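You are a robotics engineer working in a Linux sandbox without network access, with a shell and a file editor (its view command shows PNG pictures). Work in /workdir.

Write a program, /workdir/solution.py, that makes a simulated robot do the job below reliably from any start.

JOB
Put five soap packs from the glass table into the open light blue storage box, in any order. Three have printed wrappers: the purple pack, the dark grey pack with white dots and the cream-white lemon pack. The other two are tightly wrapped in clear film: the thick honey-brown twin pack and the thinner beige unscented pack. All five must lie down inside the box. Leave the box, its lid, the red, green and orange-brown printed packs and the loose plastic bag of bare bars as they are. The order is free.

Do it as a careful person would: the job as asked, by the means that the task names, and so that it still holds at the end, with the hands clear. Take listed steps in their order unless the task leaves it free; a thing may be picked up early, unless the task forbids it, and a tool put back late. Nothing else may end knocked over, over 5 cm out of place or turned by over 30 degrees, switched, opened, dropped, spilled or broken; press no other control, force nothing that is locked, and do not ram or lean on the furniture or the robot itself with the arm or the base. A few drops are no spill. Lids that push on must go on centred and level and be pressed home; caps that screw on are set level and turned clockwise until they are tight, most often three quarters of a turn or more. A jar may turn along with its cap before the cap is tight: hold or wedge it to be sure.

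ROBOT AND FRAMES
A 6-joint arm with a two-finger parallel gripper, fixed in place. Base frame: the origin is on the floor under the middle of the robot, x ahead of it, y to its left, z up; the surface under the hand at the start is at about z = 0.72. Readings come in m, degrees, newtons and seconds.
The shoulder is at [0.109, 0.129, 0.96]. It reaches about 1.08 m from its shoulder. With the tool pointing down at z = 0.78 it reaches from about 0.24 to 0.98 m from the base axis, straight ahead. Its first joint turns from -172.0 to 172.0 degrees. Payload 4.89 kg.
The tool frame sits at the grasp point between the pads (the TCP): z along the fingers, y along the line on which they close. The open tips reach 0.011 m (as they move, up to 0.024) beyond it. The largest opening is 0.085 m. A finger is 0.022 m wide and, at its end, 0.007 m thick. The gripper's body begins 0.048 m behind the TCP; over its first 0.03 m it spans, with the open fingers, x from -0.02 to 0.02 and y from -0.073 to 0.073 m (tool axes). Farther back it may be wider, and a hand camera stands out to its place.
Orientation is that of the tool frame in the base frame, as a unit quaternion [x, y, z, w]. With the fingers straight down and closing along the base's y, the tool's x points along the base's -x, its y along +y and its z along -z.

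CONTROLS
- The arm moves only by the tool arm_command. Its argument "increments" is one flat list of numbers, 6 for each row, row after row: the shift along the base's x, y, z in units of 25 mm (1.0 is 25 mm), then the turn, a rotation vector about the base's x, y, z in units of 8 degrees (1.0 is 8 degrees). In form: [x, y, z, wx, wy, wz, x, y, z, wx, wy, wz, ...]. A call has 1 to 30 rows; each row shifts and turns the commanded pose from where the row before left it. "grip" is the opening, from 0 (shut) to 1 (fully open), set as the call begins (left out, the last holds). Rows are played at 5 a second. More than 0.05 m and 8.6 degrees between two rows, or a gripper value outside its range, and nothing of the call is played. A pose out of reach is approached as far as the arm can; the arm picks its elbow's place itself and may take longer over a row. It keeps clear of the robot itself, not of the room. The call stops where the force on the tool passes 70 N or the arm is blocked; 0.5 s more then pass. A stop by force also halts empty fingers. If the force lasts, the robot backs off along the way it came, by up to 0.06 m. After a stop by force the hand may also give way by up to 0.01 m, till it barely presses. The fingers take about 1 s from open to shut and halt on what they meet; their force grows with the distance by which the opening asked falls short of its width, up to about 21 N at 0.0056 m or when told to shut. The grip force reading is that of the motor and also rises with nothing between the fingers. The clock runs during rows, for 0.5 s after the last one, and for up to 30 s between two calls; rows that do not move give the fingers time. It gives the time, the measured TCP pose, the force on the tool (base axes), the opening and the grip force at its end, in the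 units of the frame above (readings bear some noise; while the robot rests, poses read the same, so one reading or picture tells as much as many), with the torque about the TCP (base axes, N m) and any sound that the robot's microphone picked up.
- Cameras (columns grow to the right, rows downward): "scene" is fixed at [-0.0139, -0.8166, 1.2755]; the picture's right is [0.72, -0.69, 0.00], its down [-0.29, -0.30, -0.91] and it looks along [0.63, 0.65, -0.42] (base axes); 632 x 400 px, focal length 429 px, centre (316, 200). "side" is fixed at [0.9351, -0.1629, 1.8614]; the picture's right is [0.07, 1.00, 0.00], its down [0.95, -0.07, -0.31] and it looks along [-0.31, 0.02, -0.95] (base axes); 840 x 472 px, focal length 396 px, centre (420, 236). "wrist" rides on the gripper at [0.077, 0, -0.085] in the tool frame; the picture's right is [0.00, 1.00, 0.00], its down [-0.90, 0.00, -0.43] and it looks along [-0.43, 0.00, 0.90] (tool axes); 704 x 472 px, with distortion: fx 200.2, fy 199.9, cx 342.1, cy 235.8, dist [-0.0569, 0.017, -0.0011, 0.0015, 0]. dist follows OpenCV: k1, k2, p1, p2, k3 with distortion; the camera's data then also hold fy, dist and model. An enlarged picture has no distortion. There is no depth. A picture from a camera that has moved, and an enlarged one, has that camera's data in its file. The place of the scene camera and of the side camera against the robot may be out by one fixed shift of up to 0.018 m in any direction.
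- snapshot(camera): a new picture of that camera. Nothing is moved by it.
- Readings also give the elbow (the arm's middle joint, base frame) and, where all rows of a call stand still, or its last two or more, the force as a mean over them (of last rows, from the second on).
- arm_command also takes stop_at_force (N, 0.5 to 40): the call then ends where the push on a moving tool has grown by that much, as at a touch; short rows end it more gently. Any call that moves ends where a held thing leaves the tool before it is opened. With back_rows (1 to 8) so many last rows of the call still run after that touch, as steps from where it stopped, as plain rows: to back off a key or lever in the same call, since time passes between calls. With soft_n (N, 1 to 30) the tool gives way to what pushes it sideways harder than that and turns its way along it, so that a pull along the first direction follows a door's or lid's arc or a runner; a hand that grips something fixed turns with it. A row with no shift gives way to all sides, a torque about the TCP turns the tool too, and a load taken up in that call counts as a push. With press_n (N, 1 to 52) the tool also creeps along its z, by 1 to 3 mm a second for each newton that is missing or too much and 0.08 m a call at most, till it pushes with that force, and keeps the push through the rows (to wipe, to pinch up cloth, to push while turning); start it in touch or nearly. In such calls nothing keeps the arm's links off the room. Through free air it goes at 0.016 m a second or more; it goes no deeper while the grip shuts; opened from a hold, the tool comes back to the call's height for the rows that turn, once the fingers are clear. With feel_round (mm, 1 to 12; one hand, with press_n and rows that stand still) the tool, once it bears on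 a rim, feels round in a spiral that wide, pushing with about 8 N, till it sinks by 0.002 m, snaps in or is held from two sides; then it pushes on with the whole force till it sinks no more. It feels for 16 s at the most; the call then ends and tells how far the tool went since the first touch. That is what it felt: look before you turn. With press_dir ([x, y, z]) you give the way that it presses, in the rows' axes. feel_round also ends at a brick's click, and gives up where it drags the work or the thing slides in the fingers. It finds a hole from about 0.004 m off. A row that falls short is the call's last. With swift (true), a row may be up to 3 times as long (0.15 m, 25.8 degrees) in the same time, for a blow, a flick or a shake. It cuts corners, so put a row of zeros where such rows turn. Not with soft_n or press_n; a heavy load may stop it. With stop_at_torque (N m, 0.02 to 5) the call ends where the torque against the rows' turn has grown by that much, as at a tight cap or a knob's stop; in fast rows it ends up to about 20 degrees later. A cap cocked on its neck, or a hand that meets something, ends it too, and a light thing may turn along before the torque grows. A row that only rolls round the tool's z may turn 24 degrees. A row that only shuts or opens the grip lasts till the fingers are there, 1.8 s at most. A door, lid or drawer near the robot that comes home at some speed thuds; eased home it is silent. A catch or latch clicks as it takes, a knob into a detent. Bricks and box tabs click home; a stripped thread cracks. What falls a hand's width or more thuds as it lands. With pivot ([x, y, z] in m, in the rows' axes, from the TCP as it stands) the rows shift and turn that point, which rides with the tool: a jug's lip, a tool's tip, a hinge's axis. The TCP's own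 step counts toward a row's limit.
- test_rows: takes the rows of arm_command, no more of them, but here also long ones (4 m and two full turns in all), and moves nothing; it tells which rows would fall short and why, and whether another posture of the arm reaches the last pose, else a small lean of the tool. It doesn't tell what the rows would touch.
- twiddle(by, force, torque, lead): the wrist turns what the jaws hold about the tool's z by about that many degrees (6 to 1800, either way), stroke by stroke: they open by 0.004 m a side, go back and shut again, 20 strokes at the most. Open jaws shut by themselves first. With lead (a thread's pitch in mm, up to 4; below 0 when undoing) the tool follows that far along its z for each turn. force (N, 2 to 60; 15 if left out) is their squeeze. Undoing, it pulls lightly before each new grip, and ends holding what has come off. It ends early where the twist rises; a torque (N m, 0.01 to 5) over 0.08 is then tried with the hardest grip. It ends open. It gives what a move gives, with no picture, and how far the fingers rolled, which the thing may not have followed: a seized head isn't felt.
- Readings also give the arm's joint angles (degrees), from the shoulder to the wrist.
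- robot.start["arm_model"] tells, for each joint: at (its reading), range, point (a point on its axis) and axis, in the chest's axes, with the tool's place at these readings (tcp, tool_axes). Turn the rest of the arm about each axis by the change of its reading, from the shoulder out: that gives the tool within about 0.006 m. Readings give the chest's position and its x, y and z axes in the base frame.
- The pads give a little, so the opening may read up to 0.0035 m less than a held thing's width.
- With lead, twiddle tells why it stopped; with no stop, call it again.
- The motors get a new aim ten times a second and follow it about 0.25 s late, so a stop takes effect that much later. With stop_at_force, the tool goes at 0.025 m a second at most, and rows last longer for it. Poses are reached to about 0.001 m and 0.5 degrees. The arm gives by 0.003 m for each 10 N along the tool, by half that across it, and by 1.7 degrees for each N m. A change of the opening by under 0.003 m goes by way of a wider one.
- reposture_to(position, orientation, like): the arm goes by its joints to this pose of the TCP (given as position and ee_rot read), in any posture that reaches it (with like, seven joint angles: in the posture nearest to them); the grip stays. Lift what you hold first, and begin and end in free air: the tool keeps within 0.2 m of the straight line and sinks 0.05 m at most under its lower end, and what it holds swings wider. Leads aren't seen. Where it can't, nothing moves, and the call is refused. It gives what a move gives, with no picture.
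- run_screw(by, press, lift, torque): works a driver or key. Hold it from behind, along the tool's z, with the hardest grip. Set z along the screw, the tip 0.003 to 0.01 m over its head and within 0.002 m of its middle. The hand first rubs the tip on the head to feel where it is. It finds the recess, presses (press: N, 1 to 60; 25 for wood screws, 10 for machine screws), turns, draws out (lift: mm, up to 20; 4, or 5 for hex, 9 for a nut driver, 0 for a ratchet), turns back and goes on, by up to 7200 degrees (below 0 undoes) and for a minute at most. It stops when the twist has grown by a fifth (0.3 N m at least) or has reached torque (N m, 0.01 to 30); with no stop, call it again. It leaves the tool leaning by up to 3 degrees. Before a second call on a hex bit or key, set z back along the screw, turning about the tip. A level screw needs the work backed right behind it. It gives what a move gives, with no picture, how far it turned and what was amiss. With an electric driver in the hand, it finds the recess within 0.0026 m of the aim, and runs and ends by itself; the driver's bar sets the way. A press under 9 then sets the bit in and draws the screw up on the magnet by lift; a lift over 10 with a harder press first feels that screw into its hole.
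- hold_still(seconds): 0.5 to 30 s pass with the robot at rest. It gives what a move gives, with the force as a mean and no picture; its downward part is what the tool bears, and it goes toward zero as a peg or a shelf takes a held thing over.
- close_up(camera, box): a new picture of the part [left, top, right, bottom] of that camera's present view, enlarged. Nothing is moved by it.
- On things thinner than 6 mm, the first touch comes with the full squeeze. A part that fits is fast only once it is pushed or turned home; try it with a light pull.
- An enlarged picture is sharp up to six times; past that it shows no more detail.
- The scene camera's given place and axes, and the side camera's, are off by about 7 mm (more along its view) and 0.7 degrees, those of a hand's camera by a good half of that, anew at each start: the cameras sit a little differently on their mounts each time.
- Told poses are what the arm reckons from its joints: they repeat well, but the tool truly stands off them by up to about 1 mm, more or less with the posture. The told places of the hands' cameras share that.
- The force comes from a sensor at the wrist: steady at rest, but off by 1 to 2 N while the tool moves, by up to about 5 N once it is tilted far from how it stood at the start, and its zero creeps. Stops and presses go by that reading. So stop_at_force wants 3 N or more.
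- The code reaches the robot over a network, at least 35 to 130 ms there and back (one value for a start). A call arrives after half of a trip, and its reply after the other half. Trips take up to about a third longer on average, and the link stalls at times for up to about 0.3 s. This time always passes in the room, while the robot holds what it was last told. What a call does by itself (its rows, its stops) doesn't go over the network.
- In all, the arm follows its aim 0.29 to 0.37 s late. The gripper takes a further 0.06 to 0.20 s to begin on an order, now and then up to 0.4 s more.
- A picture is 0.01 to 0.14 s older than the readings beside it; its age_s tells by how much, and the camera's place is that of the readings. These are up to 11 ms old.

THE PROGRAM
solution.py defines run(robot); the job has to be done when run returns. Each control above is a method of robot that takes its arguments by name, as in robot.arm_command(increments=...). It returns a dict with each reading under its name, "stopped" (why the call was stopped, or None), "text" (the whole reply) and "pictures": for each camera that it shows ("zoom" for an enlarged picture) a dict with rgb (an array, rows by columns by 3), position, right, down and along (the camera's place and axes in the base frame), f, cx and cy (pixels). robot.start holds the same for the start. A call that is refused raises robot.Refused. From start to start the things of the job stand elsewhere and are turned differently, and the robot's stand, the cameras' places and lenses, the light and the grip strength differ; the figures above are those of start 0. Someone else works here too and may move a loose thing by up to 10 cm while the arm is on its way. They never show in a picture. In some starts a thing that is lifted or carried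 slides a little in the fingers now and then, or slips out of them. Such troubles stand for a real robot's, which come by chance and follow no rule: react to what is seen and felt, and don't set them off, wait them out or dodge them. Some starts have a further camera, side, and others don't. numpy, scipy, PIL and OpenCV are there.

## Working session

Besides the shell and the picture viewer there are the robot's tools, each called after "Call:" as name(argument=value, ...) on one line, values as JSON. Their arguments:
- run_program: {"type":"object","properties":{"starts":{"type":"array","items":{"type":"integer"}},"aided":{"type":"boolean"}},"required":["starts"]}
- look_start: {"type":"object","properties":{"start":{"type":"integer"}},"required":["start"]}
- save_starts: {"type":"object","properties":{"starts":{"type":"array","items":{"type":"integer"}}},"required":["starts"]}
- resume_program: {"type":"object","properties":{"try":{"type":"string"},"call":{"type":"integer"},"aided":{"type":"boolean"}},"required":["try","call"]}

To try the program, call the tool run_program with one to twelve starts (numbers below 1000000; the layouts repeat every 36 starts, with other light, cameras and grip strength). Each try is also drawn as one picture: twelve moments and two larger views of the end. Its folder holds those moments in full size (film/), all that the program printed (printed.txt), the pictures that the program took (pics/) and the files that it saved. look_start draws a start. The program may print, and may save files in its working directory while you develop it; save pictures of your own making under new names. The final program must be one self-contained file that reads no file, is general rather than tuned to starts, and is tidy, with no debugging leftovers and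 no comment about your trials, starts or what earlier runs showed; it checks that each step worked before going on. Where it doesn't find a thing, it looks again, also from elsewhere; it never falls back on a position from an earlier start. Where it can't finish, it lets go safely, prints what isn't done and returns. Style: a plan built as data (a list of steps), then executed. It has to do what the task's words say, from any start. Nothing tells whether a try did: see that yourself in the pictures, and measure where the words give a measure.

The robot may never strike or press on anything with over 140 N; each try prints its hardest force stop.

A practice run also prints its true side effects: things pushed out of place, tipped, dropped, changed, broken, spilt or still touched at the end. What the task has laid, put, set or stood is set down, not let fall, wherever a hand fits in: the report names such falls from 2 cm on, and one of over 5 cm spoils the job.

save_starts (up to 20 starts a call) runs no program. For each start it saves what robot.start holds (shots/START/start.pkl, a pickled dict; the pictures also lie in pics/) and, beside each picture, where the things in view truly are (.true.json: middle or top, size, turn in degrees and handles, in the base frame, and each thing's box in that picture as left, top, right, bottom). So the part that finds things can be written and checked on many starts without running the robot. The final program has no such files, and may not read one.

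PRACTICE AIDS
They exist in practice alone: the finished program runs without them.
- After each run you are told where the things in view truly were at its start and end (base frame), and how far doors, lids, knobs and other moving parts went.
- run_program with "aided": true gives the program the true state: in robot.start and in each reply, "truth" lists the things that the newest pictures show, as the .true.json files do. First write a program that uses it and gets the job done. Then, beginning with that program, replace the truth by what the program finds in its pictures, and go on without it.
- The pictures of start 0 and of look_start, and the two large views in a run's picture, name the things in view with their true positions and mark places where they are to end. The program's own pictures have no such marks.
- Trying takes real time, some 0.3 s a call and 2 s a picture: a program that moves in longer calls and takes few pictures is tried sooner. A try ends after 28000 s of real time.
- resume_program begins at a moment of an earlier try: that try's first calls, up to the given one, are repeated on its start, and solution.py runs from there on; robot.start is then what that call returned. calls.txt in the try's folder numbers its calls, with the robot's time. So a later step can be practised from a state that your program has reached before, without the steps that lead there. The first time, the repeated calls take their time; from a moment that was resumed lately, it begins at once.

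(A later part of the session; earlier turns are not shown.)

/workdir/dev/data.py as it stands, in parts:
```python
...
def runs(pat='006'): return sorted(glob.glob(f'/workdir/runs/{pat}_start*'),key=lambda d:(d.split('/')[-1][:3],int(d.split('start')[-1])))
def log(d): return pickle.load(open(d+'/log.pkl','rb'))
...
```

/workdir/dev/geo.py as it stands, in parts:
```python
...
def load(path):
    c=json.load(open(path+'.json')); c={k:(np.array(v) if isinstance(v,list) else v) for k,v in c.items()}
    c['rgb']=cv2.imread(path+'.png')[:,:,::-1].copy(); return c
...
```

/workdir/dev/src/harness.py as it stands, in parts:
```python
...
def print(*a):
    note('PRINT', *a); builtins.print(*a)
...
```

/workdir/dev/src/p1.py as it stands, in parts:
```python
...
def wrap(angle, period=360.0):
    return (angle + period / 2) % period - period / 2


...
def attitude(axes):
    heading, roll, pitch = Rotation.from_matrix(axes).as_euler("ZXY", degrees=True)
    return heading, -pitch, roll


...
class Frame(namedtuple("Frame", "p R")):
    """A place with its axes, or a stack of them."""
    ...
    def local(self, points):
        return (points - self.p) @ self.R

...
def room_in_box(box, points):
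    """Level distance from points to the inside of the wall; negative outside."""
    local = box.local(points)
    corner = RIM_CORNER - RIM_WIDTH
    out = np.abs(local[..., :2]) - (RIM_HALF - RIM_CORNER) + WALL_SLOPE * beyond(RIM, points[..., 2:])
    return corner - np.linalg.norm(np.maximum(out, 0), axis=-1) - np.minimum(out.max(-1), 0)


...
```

Call:
run_program(starts=[109,110,111,112,113,114,115,116,117,118,119,120])

```text
start 109: the program ran to its end; ended at 1595 s after 802 calls; force stops 0; side effects: none; picture: runs/008_start109/film.png
truly, at the start (base frame, m): twin soap pack middle [0.63, -0.51, 0.751], turned 94.0 degrees; storage box middle [1.003, -0.23, 0.795], turned -65.0 degrees; soap pack middle [0.845, 0.15, 0.735], turned 25.0 degrees; soap pack middle [0.404, -0.083, 0.736], turned -133.0 degrees; soap pack middle [0.683, -0.268, 0.737], turned 91.0 degrees; soap pack middle [0.442, -0.493, 0.734], turned -171.0 degrees; soap pack middle [0.748, -0.188, 0.737], turned -66.0 degrees
truly, at the end (base frame, m): twin soap pack middle [1.005, -0.238, 0.819], turned 25.0 degrees; storage box middle [1.003, -0.23, 0.795], turned -65.0 degrees; soap pack middle [1.006, -0.237, 0.738], turned -155.0 degrees; soap pack middle [0.58, -0.231, 0.736], turned -163.0 degrees; soap pack middle [1.019, -0.257, 0.773], turned 25.0 degrees; soap pack middle [0.615, -0.437, 0.735], turned -174.0 degrees; soap pack middle [0.748, -0.188, 0.737], turned -66.0 degrees; blue box left latch middle [0.937, -0.089, 0.831], turned to 167.9 degrees (shut 0.0, open 168.0); soap pack middle [0.829, -0.134, 0.742], turned -77.0 degrees; soap pack middle [0.776, -0.305, 0.735], turned -86.0 degrees; soap pack middle [0.845, -0.275,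 0.737], turned -89.0 degrees
truly, parts that move: blue box left latch turns from 0 (shut) to 168 (open) degrees: 168 at the start, 167.9 to 168 on the way, 167.9 at the end; lid carry handle turns from 0 (shut) to 90 (open) degrees: -0 at the start, -0 to -0 on the way, -0 at the end; blue box right latch turns from 0 (shut) to 168 (open) degrees: 167.9 at the start, 167.9 to 167.9 on the way, 167.9 at the end
lemon pack: it met something on its way into the box
lemon pack: the fingers met something on the way down
lemon pack: it met something on its way into the box
lemon pack: it met something on its way into the box
lemon pack: it met something on its way into the box
twin pack: it met something on its way into the box
twin pack: it met something on its way into the box
grey pack: it met something on its way into the box
Step stow failed: the grey pack could not be laid in the box.
Step stow failed: the purple pack could not be laid in the box.
Not done, not lying in the box: grey, purple.

start 110: the program ran to its end; ended at 953 s after 514 calls; force stops 0; side effects: soap twin was dropped, not set down; twin soap pack was let fall 6 cm into its place; picture: runs/008_start110/film.png
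truly, at the start (base frame, m): twin soap pack middle [0.456, -0.492, 0.751], turned 175.0 degrees; storage box middle [0.953, -0.23, 0.795], turned -65.0 degrees; soap pack middle [0.686, 0.128, 0.735], turned 1.0 degrees; soap pack middle [0.395, -0.087, 0.736], turned 39.0 degrees; soap pack middle [0.496, -0.199, 0.737], turned 0.0 degrees; soap pack middle [0.601, -0.648, 0.735], turned 158.0 degrees
truly, at the end (base frame, m): twin soap pack middle [0.551, -0.258, 0.751], turned -168.0 degrees; storage box middle [0.953, -0.23, 0.795], turned -65.0 degrees; soap pack middle [0.959, -0.243, 0.738], turned -154.0 degrees; soap pack middle [0.966, -0.257, 0.806], turned 25.0 degrees; soap pack middle [0.965, -0.257, 0.773], turned 25.0 degrees; soap pack middle [0.965, -0.251, 0.837], turned -155.0 degrees; soap pack middle [0.698, -0.188, 0.737], turned -66.0 degrees; blue box left latch middle [0.887, -0.089, 0.831], turned to 167.9 degrees (shut 0.0, open 168.0); soap pack middle [0.779, -0.133, 0.742], turned -77.0 degrees; soap pack middle [0.726, -0.305, 0.735], turned -86.0 degrees; soap pack middle [0.795, -0.275, 0.737], turned -89.0 degrees; soap pack middle [0.923, -0.165, 0.74], turned 25.0 degrees
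truly, parts that move: blue box left latch turns from 0 (shut) to 168 (open) degrees: 168 at the start, 167.9 to 168 on the way, 167.9 at the end; lid carry handle turns from 0 (shut) to 90 (open) degrees: -0 at the start, -0 to -0 on the way, -0 at the end
lemon pack: it is no longer where it was measured
lemon pack: it met something on its way into the box
lemon pack: it met something on its way into the box
lemon pack: it met something on its way into the box
lemon pack: it slipped out of the fingers
lemon pack: it slipped out of the fingers
lemon pack: it met something on its way into the box
lemon pack: it met something on its way into the box
twin pack: it slipped out of the fingers
twin pack: the box is not where it was
twin pack: it slipped out of the fingers
twin pack: it slipped out of the fingers
twin pack: the box is not where it was
twin pack: it slipped out of the fingers
twin pack: it slipped out of the fingers
twin pack: it slipped out of the fingers
twin pack: the box is not where it was
twin pack: the box is not where it was
twin pack: it slipped out of the fingers
twin pack: the box is not where it was
twin pack: the box is not where it was
twin pack: the box is not where it was
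Step stow failed: the twin pack could not be laid in the box.
Not done, not lying in the box: twin.

start 111: the program ran to its end; ended at 1540 s after 711 calls; force stops 0; side effects: none; picture: runs/008_start111/film.png
truly, at the start (base frame, m): twin soap pack middle [0.692, -0.537, 0.751], turned -97.0 degrees; storage box middle [1.003, -0.18, 0.795], turned -65.0 degrees; soap pack middle [0.826, 0.091, 0.735], turned 115.0 degrees; soap pack middle [0.635, -0.058, 0.736], turned 79.0 degrees; soap pack middle [0.683, -0.217, 0.737], turned 91.0 degrees; soap pack middle [0.527, -0.586, 0.734], turned 87.0 degrees
truly, at the end (base frame, m): twin soap pack middle [0.603, -0.409, 0.751], turned -171.0 degrees; storage box middle [1.003, -0.18, 0.795], turned -65.0 degrees; soap pack middle [1.007, -0.193, 0.738], turned 25.0 degrees; soap pack middle [1.013, -0.209, 0.807], turned 25.0 degrees; soap pack middle [1.015, -0.207, 0.773], turned 26.0 degrees; soap pack middle [1.008, -0.201, 0.836], turned 25.0 degrees; soap pack middle [0.748, -0.138, 0.737], turned -66.0 degrees; soap pack middle [0.829, -0.083, 0.742], turned -77.0 degrees; blue box left latch middle [0.937, -0.039, 0.831], turned to 167.9 degrees (shut 0.0, open 168.0); soap pack middle [0.776, -0.255, 0.735], turned -86.0 degrees; soap pack middle [0.845, -0.225, 0.737], turned -89.0 degrees
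truly, parts that move: blue box right latch turns from 0 (shut) to 168 (open) degrees: 168 at the start, 167.9 to 168 on the way, 167.9 at the end; blue box left latch turns from 0 (shut) to 168 (open) degrees: 168 at the start, 167.9 to 168 on the way, 167.9 at the end; lid carry handle turns from 0 (shut) to 90 (open) degrees: -0 at the start, -0 to -0 on the way, -0 at the end
lemon pack: it met something on its way into the box
lemon pack: it met something on its way into the box
lemon pack: it met something on its way into the box
lemon pack: it met something on its way into the box
twin pack: it met something on its way into the box
twin pack: it met something on its way into the box
twin pack: the box is not where it was
twin pack: the box is not where it was
twin pack: the box is not where it was
twin pack: the box is not where it was
twin pack: the box is not where it was
twin pack: the box is not where it was
twin pack: the box is not where it was
twin pack: the box is not where it was
twin pack: the box is not where it was
twin pack: the box is not where it was
twin pack: the box is not where it was
twin pack: the box is not where it was
Step stow failed: the twin pack could not be laid in the box.
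purple pack: it is no longer where it was measured
purple pack: the fingers did not close on it
purple pack: the fingers did not close on it
purple pack: the fingers did not close on it
purple pack: the fingers did not close on it
purple pack: the fingers did not close on it
purple pack: the fingers did not close on it
purple pack: the fingers did not close on it
purple pack: the fingers did not close on it
purple pack: the fingers did not close on it
purple pack: the fingers did not close on it
purple pack: the fingers did not close on it
purple pack: the fingers did not close on it
Step stow failed: the purple pack could not be laid in the box.
Not done, not lying in the box: twin, purple.

start 112: the program ran to its end; ended at 299 s after 150 calls; force stops 0; side effects: none; picture: runs/008_start112/film.png
truly, at the start (base frame, m): twin soap pack middle [0.391, -0.258, 0.751], turned 135.0 degrees; storage box middle [0.865, -0.553, 0.795], turned -110.0 degrees; soap pack middle [0.721, -0.012, 0.735], turned -176.0 degrees; soap pack middle [0.499, -0.015, 0.736], turned 34.0 degrees; soap pack middle [0.612, -0.354, 0.737], turned 46.0 degrees; soap pack middle [0.309, -0.367, 0.734], turned 61.0 degrees; soap pack middle [0.652, -0.446, 0.735], turned -131.0 degrees; soap pack middle [0.714, -0.343, 0.737], turned -111.0 degrees
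truly, at the end (base frame, m): twin soap pack middle [0.882, -0.496, 0.789], turned 160.0 degrees; storage box middle [0.865, -0.553, 0.795], turned -110.0 degrees; soap pack middle [0.864, -0.559, 0.738], turned 161.0 degrees; soap pack middle [0.855, -0.582, 0.807], turned -20.0 degrees; soap pack middle [0.855, -0.584, 0.774], turned -19.0 degrees; soap pack middle [0.883, -0.499, 0.834], turned -20.0 degrees; soap pack middle [0.714, -0.343, 0.737], turned -111.0 degrees; soap pack middle [0.652, -0.446, 0.735], turned -131.0 degrees; soap pack middle [0.721, -0.474, 0.737], turned -134.0 degrees; soap pack middle [0.81, -0.362, 0.742], turned -122.0 degrees; soap pack middle [0.637, -0.573, 0.74], turned -145.0 degrees; blue box left latch middle [0.918, -0.407, 0.831], turned to 168.0 degrees (shut 0.0, open 168.0)
truly, parts that move: blue box left latch turns from 0 (shut) to 168 (open) degrees: 168 at the start, 168 to 168 on the way, 168 at the end; lid carry handle turns from 0 (shut) to 90 (open) degrees: -0 at the start, -0 to -0 on the way, -0 at the end; blue box right latch turns from 0 (shut) to 168 (open) degrees: 168 at the start, 168 to 168 on the way, 168 at the end
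grey pack: it is no longer where it was measured
All five packs lie in the box.

start 113: the program ran to its end; ended at 318 s after 168 calls; force stops 0; side effects: none; picture: runs/008_start113/film.png
truly, at the start (base frame, m): twin soap pack middle [0.731, -0.387, 0.751], turned -23.0 degrees; storage box middle [1.003, -0.18, 0.795], turned -65.0 degrees; soap pack middle [0.822, 0.226, 0.735], turned 176.0 degrees; soap pack middle [0.484, -0.231, 0.736], turned 132.0 degrees; soap pack middle [0.683, -0.218, 0.737], turned 91.0 degrees; soap pack middle [0.491, -0.445, 0.734], turned -121.0 degrees
truly, at the end (base frame, m): twin soap pack middle [0.977, -0.123, 0.789], turned 25.0 degrees; storage box middle [1.003, -0.18, 0.795], turned -65.0 degrees; soap pack middle [1.001, -0.181, 0.738], turned 25.0 degrees; soap pack middle [1.017, -0.206, 0.806], turned 25.0 degrees; soap pack middle [1.018, -0.206, 0.773], turned 25.0 degrees; soap pack middle [0.979, -0.127, 0.834], turned -155.0 degrees; soap pack middle [0.748, -0.138, 0.737], turned -66.0 degrees; soap pack middle [0.829, -0.084, 0.742], turned -77.0 degrees; blue box left latch middle [0.937, -0.039, 0.831], turned to 168.0 degrees (shut 0.0, open 168.0); soap pack middle [0.776, -0.255, 0.735], turned -86.0 degrees; soap pack middle [0.845, -0.225, 0.737], turned -89.0 degrees
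truly, parts that move: blue box left latch turns from 0 (shut) to 168 (open) degrees: 168 at the start, 168 to 168 on the way, 168 at the end; blue box right latch turns from 0 (shut) to 168 (open) degrees: 168 at the start, 168 to 168 on the way, 168 at the end; lid carry handle turns from 0 (shut) to 90 (open) degrees: -0 at the start, -0 to -0 on the way, -0 at the end
lemon pack: it is no longer where it was measured
lemon pack: it slipped out of the fingers
All five packs lie in the box.

start 114: the program ran to its end; ended at 969 s after 517 calls; force stops 0; side effects: none; picture: runs/008_start114/film.png
truly, at the start (base frame, m): twin soap pack middle [0.572, -0.451, 0.751], turned 104.0 degrees; storage box middle [0.903, -0.23, 0.795], turned -65.0 degrees; soap pack middle [0.467, -0.204, 0.735], turned 73.0 degrees; soap pack middle [0.315, -0.161, 0.736], turned 29.0 degrees; soap pack middle [0.583, -0.268, 0.737], turned 91.0 degrees; soap pack middle [0.332, -0.343, 0.734], turned -136.0 degrees
truly, at the end (base frame, m): twin soap pack middle [0.517, -0.275, 0.751], turned 7.0 degrees; storage box middle [0.903, -0.23, 0.795], turned -65.0 degrees; soap pack middle [0.907, -0.238, 0.738], turned 26.0 degrees; soap pack middle [0.916, -0.257, 0.807], turned -155.0 degrees; soap pack middle [0.913, -0.258, 0.773], turned 25.0 degrees; soap pack middle [0.912, -0.252, 0.837], turned -155.0 degrees; blue box left latch middle [0.837, -0.089, 0.831], turned to 167.9 degrees (shut 0.0, open 168.0); soap pack middle [0.648, -0.188, 0.737], turned -66.0 degrees; soap pack middle [0.729, -0.134, 0.742], turned -77.0 degrees; soap pack middle [0.676, -0.305, 0.735], turned -86.0 degrees; soap pack middle [0.745, -0.275, 0.737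], turned -89.0 degrees; soap pack middle [0.873, -0.164, 0.74], turned 25.0 degrees; soap pack middle [0.755, -0.405, 0.74], turned -100.0 degrees
truly, parts that move: blue box left latch turns from 0 (shut) to 168 (open) degrees: 168 at the start, 167.9 to 168 on the way, 167.9 at the end; lid carry handle turns from 0 (shut) to 90 (open) degrees: -0 at the start, -0 to -0 on the way, -0 at the end; blue box right latch turns from 0 (shut) to 168 (open) degrees: 168 at the start, 167.9 to 168 on the way, 167.9 at the end
lemon pack: it met something on its way into the box
lemon pack: it is no longer where it was measured
lemon pack: it met something on its way into the box
lemon pack: it met something on its way into the box
lemon pack: it met something on its way into the box
twin pack: the box is not where it was
twin pack: the box is not where it was
twin pack: the box is not where it was
twin pack: the box is not where it was
twin pack: the box is not where it was
twin pack: the box is not where it was
twin pack: the box is not where it was
twin pack: the box is not where it was
twin pack: it slipped out of the fingers
twin pack: the box is not where it was
twin pack: the box is not where it was
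twin pack: the box is not where it was
twin pack: the box is not where it was
twin pack: the box is not where it was
Step stow failed: the twin pack could not be laid in the box.
Not done, not lying in the box: twin.

start 115: the program ran to its end; ended at 823 s after 425 calls; force stops 0; side effects: none; picture: runs/008_start115/film.png
truly, at the start (base frame, m): twin soap pack middle [0.698, -0.389, 0.751], turned -153.0 degrees; storage box middle [1.003, -0.18, 0.795], turned -65.0 degrees; soap pack middle [0.544, -0.047, 0.735], turned 168.0 degrees; soap pack middle [0.4, -0.166, 0.736], turned 6.0 degrees; soap pack middle [0.683, -0.218, 0.737], turned 91.0 degrees; soap pack middle [0.455, -0.319, 0.734], turned -40.0 degrees
truly, at the end (base frame, m): twin soap pack middle [0.587, -0.225, 0.751], turned -163.0 degrees; storage box middle [1.003, -0.18, 0.795], turned -65.0 degrees; soap pack middle [1.001, -0.174, 0.738], turned -155.0 degrees; soap pack middle [1.016, -0.208, 0.807], turned 25.0 degrees; soap pack middle [1.017, -0.206, 0.773], turned 26.0 degrees; soap pack middle [1.009, -0.204, 0.837], turned 25.0 degrees; soap pack middle [0.748, -0.138, 0.737], turned -66.0 degrees; soap pack middle [0.829, -0.084, 0.742], turned -77.0 degrees; blue box left latch middle [0.937, -0.039, 0.831], turned to 168.0 degrees (shut 0.0, open 168.0); soap pack middle [0.776, -0.255, 0.735], turned -86.0 degrees; soap pack middle [0.845, -0.225, 0.737], turned -89.0 degrees
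truly, parts that move: blue box left latch turns from 0 (shut) to 168 (open) degrees: 168 at the start, 168 to 168 on the way, 168 at the end; lid carry handle turns from 0 (shut) to 90 (open) degrees: -0 at the start, -0 to -0 on the way, -0 at the end
lemon pack: it is no longer where it was measured
twin pack: the box is not where it was
twin pack: the box is not where it was
twin pack: the box is not where it was
twin pack: the box is not where it was
twin pack: the box is not where it was
twin pack: the box is not where it was
twin pack: the box is not where it was
twin pack: the box is not where it was
twin pack: the box is not where it was
twin pack: the box is not where it was
twin pack: the box is not where it was
twin pack: the box is not where it was
twin pack: the box is not where it was
twin pack: the box is not where it was
Step stow failed: the twin pack could not be laid in the box.
Not done, not lying in the box: twin.

start 116: the program ran to its end; ended at 807 s after 414 calls; force stops 0; side effects: none; picture: runs/008_start116/film.png
truly, at the start (base frame, m): twin soap pack middle [0.649, -0.391, 0.751], turned -10.0 degrees; storage box middle [0.953, -0.18, 0.795], turned -65.0 degrees; soap pack middle [0.44, -0.031, 0.735], turned 12.0 degrees; soap pack middle [0.373, -0.241, 0.736], turned -56.0 degrees; soap pack middle [0.613, -0.267, 0.737], turned 175.0 degrees; soap pack middle [0.382, -0.501, 0.734], turned -145.0 degrees
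truly, at the end (base frame, m): twin soap pack middle [0.568, -0.337, 0.751], turned 10.0 degrees; storage box middle [0.953, -0.18, 0.795], turned -65.0 degrees; soap pack middle [0.953, -0.179, 0.738], turned 25.0 degrees; soap pack middle [0.966, -0.209, 0.807], turned -154.0 degrees; soap pack middle [0.964, -0.206, 0.773], turned -156.0 degrees; soap pack middle [0.92, -0.114, 0.772], turned -157.0 degrees; soap pack middle [0.698, -0.138, 0.737], turned -66.0 degrees; blue box left latch middle [0.887, -0.039, 0.831], turned to 168.0 degrees (shut 0.0, open 168.0); soap pack middle [0.779, -0.084, 0.742], turned -77.0 degrees; soap pack middle [0.726, -0.255, 0.735], turned -86.0 degrees; soap pack middle [0.795, -0.225, 0.737], turned -89.0 degrees; soap pack middle [0.921, -0.112, 0.74], turned 24.0 degrees; soap pack middle [0.805, -0.355, 0.74], turned -100.0 degrees
truly, parts that move: blue box left latch turns from 0 (shut) to 168 (open) degrees: 168 at the start, 168 to 168 on the way, 168 at the end; lid carry handle turns from 0 (shut) to 90 (open) degrees: -0 at the start, -0 to -0 on the way, -0 at the end
twin pack: the box is not where it was
twin pack: the box is not where it was
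twin pack: the box is not where it was
twin pack: the box is not where it was
twin pack: the box is not where it was
twin pack: the box is not where it was
twin pack: the box is not where it was
twin pack: the box is not where it was
twin pack: the box is not where it was
twin pack: the box is not where it was
twin pack: the box is not where it was
twin pack: the box is not where it was
twin pack: the box is not where it was
twin pack: the box is not where it was
Step stow failed: the twin pack could not be laid in the box.
Not done, not lying in the box: twin.

start 117: the program ran to its end; ended at 1053 s after 550 calls; force stops 0; side effects: none; picture: runs/008_start117/film.png
truly, at the start (base frame, m): twin soap pack middle [0.492, -0.464, 0.751], turned -7.0 degrees; storage box middle [0.953, -0.23, 0.795], turned -65.0 degrees; soap pack middle [0.761, 0.158, 0.735], turned -106.0 degrees; soap pack middle [0.412, -0.132, 0.736], turned -61.0 degrees; soap pack middle [0.603, -0.343, 0.737], turned -175.0 degrees; soap pack middle [0.341, -0.544, 0.734], turned 65.0 degrees
truly, at the end (base frame, m): twin soap pack middle [0.542, -0.283, 0.751], turned 11.0 degrees; storage box middle [0.953, -0.23, 0.795], turned -65.0 degrees; soap pack middle [0.957, -0.24, 0.738], turned -156.0 degrees; soap pack middle [0.967, -0.256, 0.807], turned -155.0 degrees; soap pack middle [0.966, -0.255, 0.773], turned -155.0 degrees; soap pack middle [0.963, -0.252, 0.837], turned 25.0 degrees; soap pack middle [0.698, -0.188, 0.737], turned -66.0 degrees; blue box left latch middle [0.887, -0.089, 0.831], turned to 167.9 degrees (shut 0.0, open 168.0); soap pack middle [0.779, -0.133, 0.742], turned -77.0 degrees; soap pack middle [0.726, -0.305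, 0.735], turned -86.0 degrees; soap pack middle [0.795, -0.275, 0.737], turned -89.0 degrees; soap pack middle [0.921, -0.162, 0.74], turned 24.0 degrees
truly, parts that move: blue box left latch turns from 0 (shut) to 168 (open) degrees: 168 at the start, 167.9 to 168 on the way, 167.9 at the end; lid carry handle turns from 0 (shut) to 90 (open) degrees: -0 at the start, -0 to -0 on the way, -0 at the end
lemon pack: it met something on its way into the box
lemon pack: it met something on its way into the box
lemon pack: it met something on its way into the box
lemon pack: it slipped out of the fingers
lemon pack: it met something on its way into the box
twin pack: the box is not where it was
twin pack: the box is not where it was
twin pack: the box is not where it was
twin pack: the box is not where it was
twin pack: the box is not where it was
twin pack: the box is not where it was
twin pack: the box is not where it was
twin pack: the box is not where it was
twin pack: the box is not where it was
twin pack: the box is not where it was
twin pack: it slipped out of the fingers
twin pack: the box is not where it was
twin pack: the box is not where it was
twin pack: the box is not where it was
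Step stow failed: the twin pack could not be laid in the box.
purple pack: it slipped out of the fingers
purple pack: it slipped out of the fingers
Not done, not lying in the box: twin.

start 118: the program ran to its end; ended at 1107 s after 565 calls; force stops 0; side effects: none; picture: runs/008_start118/film.png
truly, at the start (base frame, m): twin soap pack middle [0.62, -0.449, 0.751], turned -176.0 degrees; storage box middle [0.903, -0.23, 0.795], turned -65.0 degrees; soap pack middle [0.74, 0.089, 0.735], turned -178.0 degrees; soap pack middle [0.308, -0.143, 0.736], turned -106.0 degrees; soap pack middle [0.441, -0.234, 0.737], turned 178.0 degrees; soap pack middle [0.303, -0.306, 0.734], turned 150.0 degrees; blue box left latch middle [0.837, -0.089, 0.831], turned to 168.0 degrees (shut 0.0, open 168.0)
truly, at the end (base frame, m): twin soap pack middle [0.483, -0.209, 0.751], turned -168.0 degrees; storage box middle [0.903, -0.23, 0.795], turned -65.0 degrees; soap pack middle [0.908, -0.241, 0.738], turned 25.0 degrees; soap pack middle [0.915, -0.258, 0.807], turned -155.0 degrees; soap pack middle [0.916, -0.256, 0.773], turned -155.0 degrees; soap pack middle [0.914, -0.255, 0.837], turned -155.0 degrees; blue box left latch middle [0.837, -0.089, 0.831], turned to 167.9 degrees (shut 0.0, open 168.0); soap pack middle [0.648, -0.188, 0.737], turned -66.0 degrees; soap pack middle [0.729, -0.133, 0.742], turned -77.0 degrees; soap pack middle [0.676, -0.305, 0.735], turned -86.0 degrees; soap pack middle [0.745, -0.275, 0.737], turned -89.0 degrees; soap pack middle [0.873, -0.165, 0.74], turned 25.0 degrees; soap pack middle [0.755, -0.405, 0.74], turned -100.0 degrees
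truly, parts that move: blue box left latch turns from 0 (shut) to 168 (open) degrees: 168 at the start, 167.9 to 168 on the way, 167.9 at the end; lid carry handle turns from 0 (shut) to 90 (open) degrees: -0 at the start, -0 to -0 on the way, -0 at the end; blue box right latch turns from 0 (shut) to 168 (open) degrees: 168 at the start, 168 to 168 on the way, 168 at the end
lemon pack: it slipped out of the fingers
lemon pack: it met something on its way into the box
lemon pack: it is no longer where it was measured
lemon pack: it slipped out of the fingers
lemon pack: it met something on its way into the box
lemon pack: it met something on its way into the box
lemon pack: it met something on its way into the box
twin pack: it slipped out of the fingers
twin pack: the box is not where it was
twin pack: the box is not where it was
twin pack: the box is not where it was
twin pack: the box is not where it was
twin pack: the box is not where it was
twin pack: the box is not where it was
twin pack: the box is not where it was
twin pack: the box is not where it was
twin pack: the box is not where it was
twin pack: the box is not where it was
twin pack: the box is not where it was
twin pack: the box is not where it was
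twin pack: the box is not where it was
Step stow failed: the twin pack could not be laid in the box.
grey pack: it slipped out of the fingers
Not done, not lying in the box: twin.

start 119: the program ran to its end; ended at 950 s after 501 calls; force stops 0; side effects: none; picture: runs/008_start119/film.png
truly, at the start (base frame, m): twin soap pack middle [0.637, -0.351, 0.751], turned -124.0 degrees; storage box middle [0.953, -0.18, 0.795], turned -65.0 degrees; soap pack middle [0.435, 0.072, 0.735], turned -35.0 degrees; soap pack middle [0.5, -0.118, 0.736], turned -128.0 degrees; soap pack middle [0.633, -0.217, 0.737], turned 91.0 degrees; soap pack middle [0.409, -0.558, 0.734], turned -74.0 degrees; soap pack middle [0.698, -0.138, 0.737], turned -66.0 degrees; blue box left latch middle [0.887, -0.039, 0.831], turned to 168.0 degrees (shut 0.0, open 168.0); soap pack middle [0.779, -0.083, 0.742], turned -77.0 degrees
truly, at the end (base frame, m): twin soap pack middle [0.495, -0.314, 0.751], turned -177.0 degrees; storage box middle [0.953, -0.18, 0.795], turned -65.0 degrees; soap pack middle [0.958, -0.19, 0.738], turned -154.0 degrees; soap pack middle [0.964, -0.207, 0.807], turned -155.0 degrees; soap pack middle [0.965, -0.206, 0.773], turned 25.0 degrees; soap pack middle [0.408, -0.558, 0.735], turned -75.0 degrees; soap pack middle [0.698, -0.138, 0.737], turned -66.0 degrees; blue box left latch middle [0.887, -0.039, 0.831], turned to 167.9 degrees (shut 0.0, open 168.0); soap pack middle [0.779, -0.083, 0.742], turned -77.0 degrees; soap pack middle [0.726, -0.255, 0.735], turned -86.0 degrees; soap pack middle [0.795, -0.225, 0.737], turned -89.0 degrees; soap pack middle [0.923, -0.114, 0.74], turned 25.0 degrees; soap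 pack middle [0.805, -0.355, 0.74], turned -100.0 degrees
truly, parts that move: blue box left latch turns from 0 (shut) to 168 (open) degrees: 168 at the start, 167.9 to 168 on the way, 167.9 at the end; blue box right latch turns from 0 (shut) to 168 (open) degrees: 168 at the start, 167.9 to 168 on the way, 167.9 at the end; lid carry handle turns from 0 (shut) to 90 (open) degrees: -0 at the start, -0 to -0 on the way, -0 at the end
lemon pack: it met something on its way into the box
lemon pack: it met something on its way into the box
lemon pack: it met something on its way into the box
lemon pack: it met something on its way into the box
lemon pack: it slipped out of the fingers
beige pack: it slipped out of the fingers
twin pack: the box is not where it was
twin pack: it slipped out of the fingers
twin pack: the box is not where it was
twin pack: the box is not where it was
twin pack: it slipped out of the fingers
twin pack: the box is not where it was
twin pack: the box is not where it was
twin pack: the box is not where it was
twin pack: the box is not where it was
twin pack: the box is not where it was
twin pack: the box is not where it was
twin pack: the box is not where it was
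twin pack: the box is not where it was
twin pack: it slipped out of the fingers
Step stow failed: the twin pack could not be laid in the box.
purple pack: it slipped out of the fingers
Step stow failed: the arm was stopped: stopped in row 2: the held thing left the tool; the commanded pose is now the measured one.
Not done, not lying in the box: twin, purple.

start 120: the program ran to its end; ended at 1072 s after 571 calls; force stops 0; side effects: none; picture: runs/008_start120/film.png
truly, at the start (base frame, m): twin soap pack middle [0.618, -0.414, 0.751], turned 5.0 degrees; storage box middle [0.903, -0.23, 0.795], turned -65.0 degrees; soap pack middle [0.757, 0.155, 0.735], turned -75.0 degrees; soap pack middle [0.439, -0.065, 0.736], turned -34.0 degrees; soap pack middle [0.343, -0.234, 0.737], turned -27.0 degrees; soap pack middle [0.476, -0.636, 0.735], turned -97.0 degrees; soap pack middle [0.676, -0.305, 0.735], turned -86.0 degrees; soap pack middle [0.648, -0.188, 0.737], turned -66.0 degrees; bare soap bar middle [0.711, -0.566, 0.764], turned -20.0 degrees; soap pack middle [0.755, -0.405, 0.74], turned -100.0 degrees; soap pack middle [0.745, -0.275, 0.737], turned -89.0 degrees; bare soap bar middle [0.711, -0.565, 0.735], turned -21.0 degrees; clear plastic bag middle [0.743, -0.578, 0.755]
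truly, at the end (base frame, m): twin soap pack middle [0.511, -0.333, 0.751], turned 5.0 degrees; storage box middle [0.903, -0.23, 0.795], turned -65.0 degrees; soap pack middle [0.908, -0.242, 0.738], turned -154.0 degrees; soap pack middle [0.916, -0.257, 0.807], turned -155.0 degrees; soap pack middle [0.916, -0.256, 0.773], turned 25.0 degrees; soap pack middle [0.912, -0.253, 0.837], turned -155.0 degrees; blue box left latch middle [0.837, -0.089, 0.831], turned to 167.9 degrees (shut 0.0, open 168.0); soap pack middle [0.648, -0.188, 0.737], turned -66.0 degrees; soap pack middle [0.729, -0.134, 0.742], turned -77.0 degrees; soap pack middle [0.676, -0.305, 0.735], turned -86.0 degrees; soap pack middle [0.745, -0.275, 0.737], turned -89.0 degrees; soap pack middle [0.871, -0.162, 0.74], turned 24.0 degrees; soap pack middle [0.755, -0.405, 0.74], turned -100.0 degrees
truly, parts that move: blue box left latch turns from 0 (shut) to 168 (open) degrees: 168 at the start, 167.9 to 168 on the way, 167.9 at the end; blue box right latch turns from 0 (shut) to 168 (open) degrees: 168 at the start, 167.9 to 168 on the way, 167.9 at the end; lid carry handle turns from 0 (shut) to 90 (open) degrees: -0 at the start, -0 to -0 on the way, -0 at the end
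lemon pack: it met something on its way into the box
lemon pack: it met something on its way into the box
lemon pack: it slipped out of the fingers
lemon pack: it slipped out of the fingers
lemon pack: it slipped out of the fingers
lemon pack: it met something on its way into the box
lemon pack: it met something on its way into the box
lemon pack: it slipped out of the fingers
beige pack: it slipped out of the fingers
twin pack: the box is not where it was
twin pack: the box is not where it was
twin pack: the box is not where it was
twin pack: the box is not where it was
twin pack: the box is not where it was
twin pack: the box is not where it was
twin pack: the box is not where it was
twin pack: the box is not where it was
twin pack: the box is not where it was
twin pack: the box is not where it was
twin pack: the box is not where it was
twin pack: the box is not where it was
twin pack: the box is not where it was
twin pack: the box is not where it was
Step stow failed: the twin pack could not be laid in the box.
Not done, not lying in the box: twin.
```

```bash
cd /workdir; for s in 109 110 111 112 113 114 115 116 117 118 119 120; do echo == $s; grep -m3 '^place\|^lower' runs/008_start$s/trace.txt | cut -c1-90; done; cd dev; cat > q2.py <<'E'
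from ld import *
np.set_printoptions(precision=4)
for d in runs('008'):
    L=log(d); e=[e for e in L if e['tag']=='examine'][0]
    box=Frame(*e['box'])
    print(d[-3:], box.p, round(attitude(box.R)[0],1), [(n,box.local(f[0]), round(wrap(attitude(f[1])[0]-attitude(box.R)[0],180))) for n,f in e['known'] if room_in_box(box,f[0])>0])
E
python3 q2.py
```

```text
== 109
place -0.0102 [-0.003   0.009   0.7544] [25.0538  9.2011 -6.4137] 0.7230
lower 0.0227 stopped in row 4: the force on the tool changed by as much as was asked; the 
lower 0.0222 stopped in row 4: the force on the tool changed by as much as was asked; the 
== 110
place -0.0075 [-0.003   0.0068  0.7517] [24.8973  9.258  -0.2629] 0.7230
lower 0.0218 stopped in row 3: the force on the tool changed by as much as was asked; the 
lower 0.0218 stopped in row 3: the force on the tool changed by as much as was asked; the 
== 111
place -0.0090 [-0.0029  0.0089  0.7525] [24.976   9.2501 -1.9064] 0.7230
lower 0.0212 stopped in row 4: the force on the tool changed by as much as was asked; the 
lower 0.0214 stopped in row 3: the force on the tool changed by as much as was asked; the 
== 112
place -0.0246 [-0.0031  0.0017  0.7602] [-19.938    9.7367 -19.6734] 0.7230
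lower -0.0014 stopped in row 14: the force on the tool changed by as much as was asked; th
place -0.0452 [-0.0011 -0.0273  0.7934] [-19.938   12.2204 -18.6714] 0.7580
== 113
place -0.0138 [-0.0031  0.0003  0.7534] [24.8485  9.2174 -4.0929] 0.7230
lower 0.0038 stopped in row 11: the force on the tool changed by as much as was asked; the
place -0.0394 [-0.0022 -0.0289  0.788 ] [24.8485 11.8083 -8.1028] 0.7580
== 114
place -0.0080 [-0.003   0.0079  0.7516] [24.8699  9.2536  0.04  ] 0.7230
lower 0.0234 stopped in row 3: the force on the tool changed by as much as was asked; the 
lower 0.0235 stopped in row 2: the force on the tool changed by as much as was asked; the 
== 115
place -0.0088 [-0.003   0.0082  0.7528] [25.0102  9.2551 -2.7502] 0.7230
lower 0.0208 stopped in row 4: the force on the tool changed by as much as was asked; the 
lower 0.0204 stopped in row 4: the force on the tool changed by as much as was asked; the 
== 116
place -0.0114 [-0.003   0.0003  0.7516] [24.9059  9.2368 -0.1226] 0.7230
lower 0.0012 stopped in row 12: the force on the tool changed by as much as was asked; the
place -0.0350 [-0.0024 -0.03    0.7832] [24.9059  7.9928 -0.0296] 0.7580
== 117
place -0.0078 [-0.003   0.0076  0.7515] [24.8984  9.2273  0.0549] 0.7230
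lower 0.0211 stopped in row 4: the force on the tool changed by as much as was asked; the 
lower 0.0210 stopped in row 3: the force on the tool changed by as much as was asked; the 
== 118
place -0.0082 [-0.003   0.0085  0.7518] [24.9976  9.2493 -0.5494] 0.7230
lower 0.0215 stopped in row 4: the force on the tool changed by as much as was asked; the 
lower 0.0211 stopped in row 3: the force on the tool changed by as much as was asked; the 
== 119
place -0.0080 [-0.003   0.008   0.7516] [24.95    9.2447  0.171 ] 0.7230
lower 0.0234 stopped in row 3: the force on the tool changed by as much as was asked; the 
lower 0.0206 stopped in row 4: the force on the tool changed by as much as was asked; the 
== 120
place -0.0079 [-0.003   0.0079  0.7516] [25.005   9.2536  0.04  ] 0.7230
lower 0.0218 stopped in row 3: the force on the tool changed by as much as was asked; the 
lower 0.0209 stopped in row 3: the force on the tool changed by as much as was asked; the 
109 [ 1.003  -0.2307  0.    ] 25.1 [('red', array([-0.0003, -0.0688,  0.7405]), 0)]
110 [ 0.9534 -0.2294  0.    ] 24.9 [('red', array([ 0.0007, -0.0708,  0.7405]), 0)]
111 [ 1.0025 -0.1806  0.    ] 25.0 [('red', array([ 0.0001, -0.0682,  0.7405]), 0)]
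112 [ 0.864  -0.5542  0.    ] -19.9 [('red', array([ 0.0001, -0.0692,  0.7405]), 0), ('orange', array([0.0003, 0.0719, 0.743 ]), 0)]
113 [ 1.0025 -0.1806  0.    ] 24.8 [('red', array([-0.0002, -0.07  ,  0.7405]), 0), ('orange', array([0.0009, 0.0711, 0.743 ]), 0)]
114 [ 0.9019 -0.2288  0.    ] 24.9 [('red', array([ 0.0005, -0.0696,  0.7405]), 0)]
115 [ 1.0037 -0.1807  0.    ] 25.0 [('red', array([-0.0006, -0.0691,  0.7405]), 0)]
116 [ 0.9512 -0.18    0.    ] 24.9 [('red', array([ 0.0008, -0.0703,  0.7405]), 0), ('orange', array([0.0007, 0.0716, 0.743 ]), 1)]
117 [ 0.9521 -0.2292  0.    ] 24.9 [('red', array([-0.0002, -0.07  ,  0.7405]), 0)]
118 [ 0.902  -0.2303  0.    ] 25.0 [('red', array([-0.0001, -0.0691,  0.7405]), 0)]
119 [ 0.9525 -0.1798  0.    ] 24.9 [('red', array([ 0.0004, -0.0698,  0.7405]), 0)]
120 [ 0.9026 -0.2294  0.    ] 25.0 [('red', array([ 0.0005, -0.0696,  0.7405]), 0)]
```

```bash
cd /workdir; python3 - <<'E'
import pickle,cv2,numpy as np
ims=[]
for s in (109,110,114,115):
    L=pickle.load(open(f'runs/008_start{s}/log.pkl','rb'))
    for tag,k in (('inspect_box',0),('put_in_box',7 if s!=109 else 5)):
        e=[e for e in L if e['tag']==tag][k]
        im=e['pic']['rgb'][:,:,::-1].copy(); cv2.putText(im,f'{s} {tag}',(5,16),0,.5,(0,255,255)); ims.append(im)
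cv2.imwrite('dev/a.png',np.vstack([np.hstack(ims[i:i+2]) for i in range(0,8,2)]))
E
```

```text
(no output)
```

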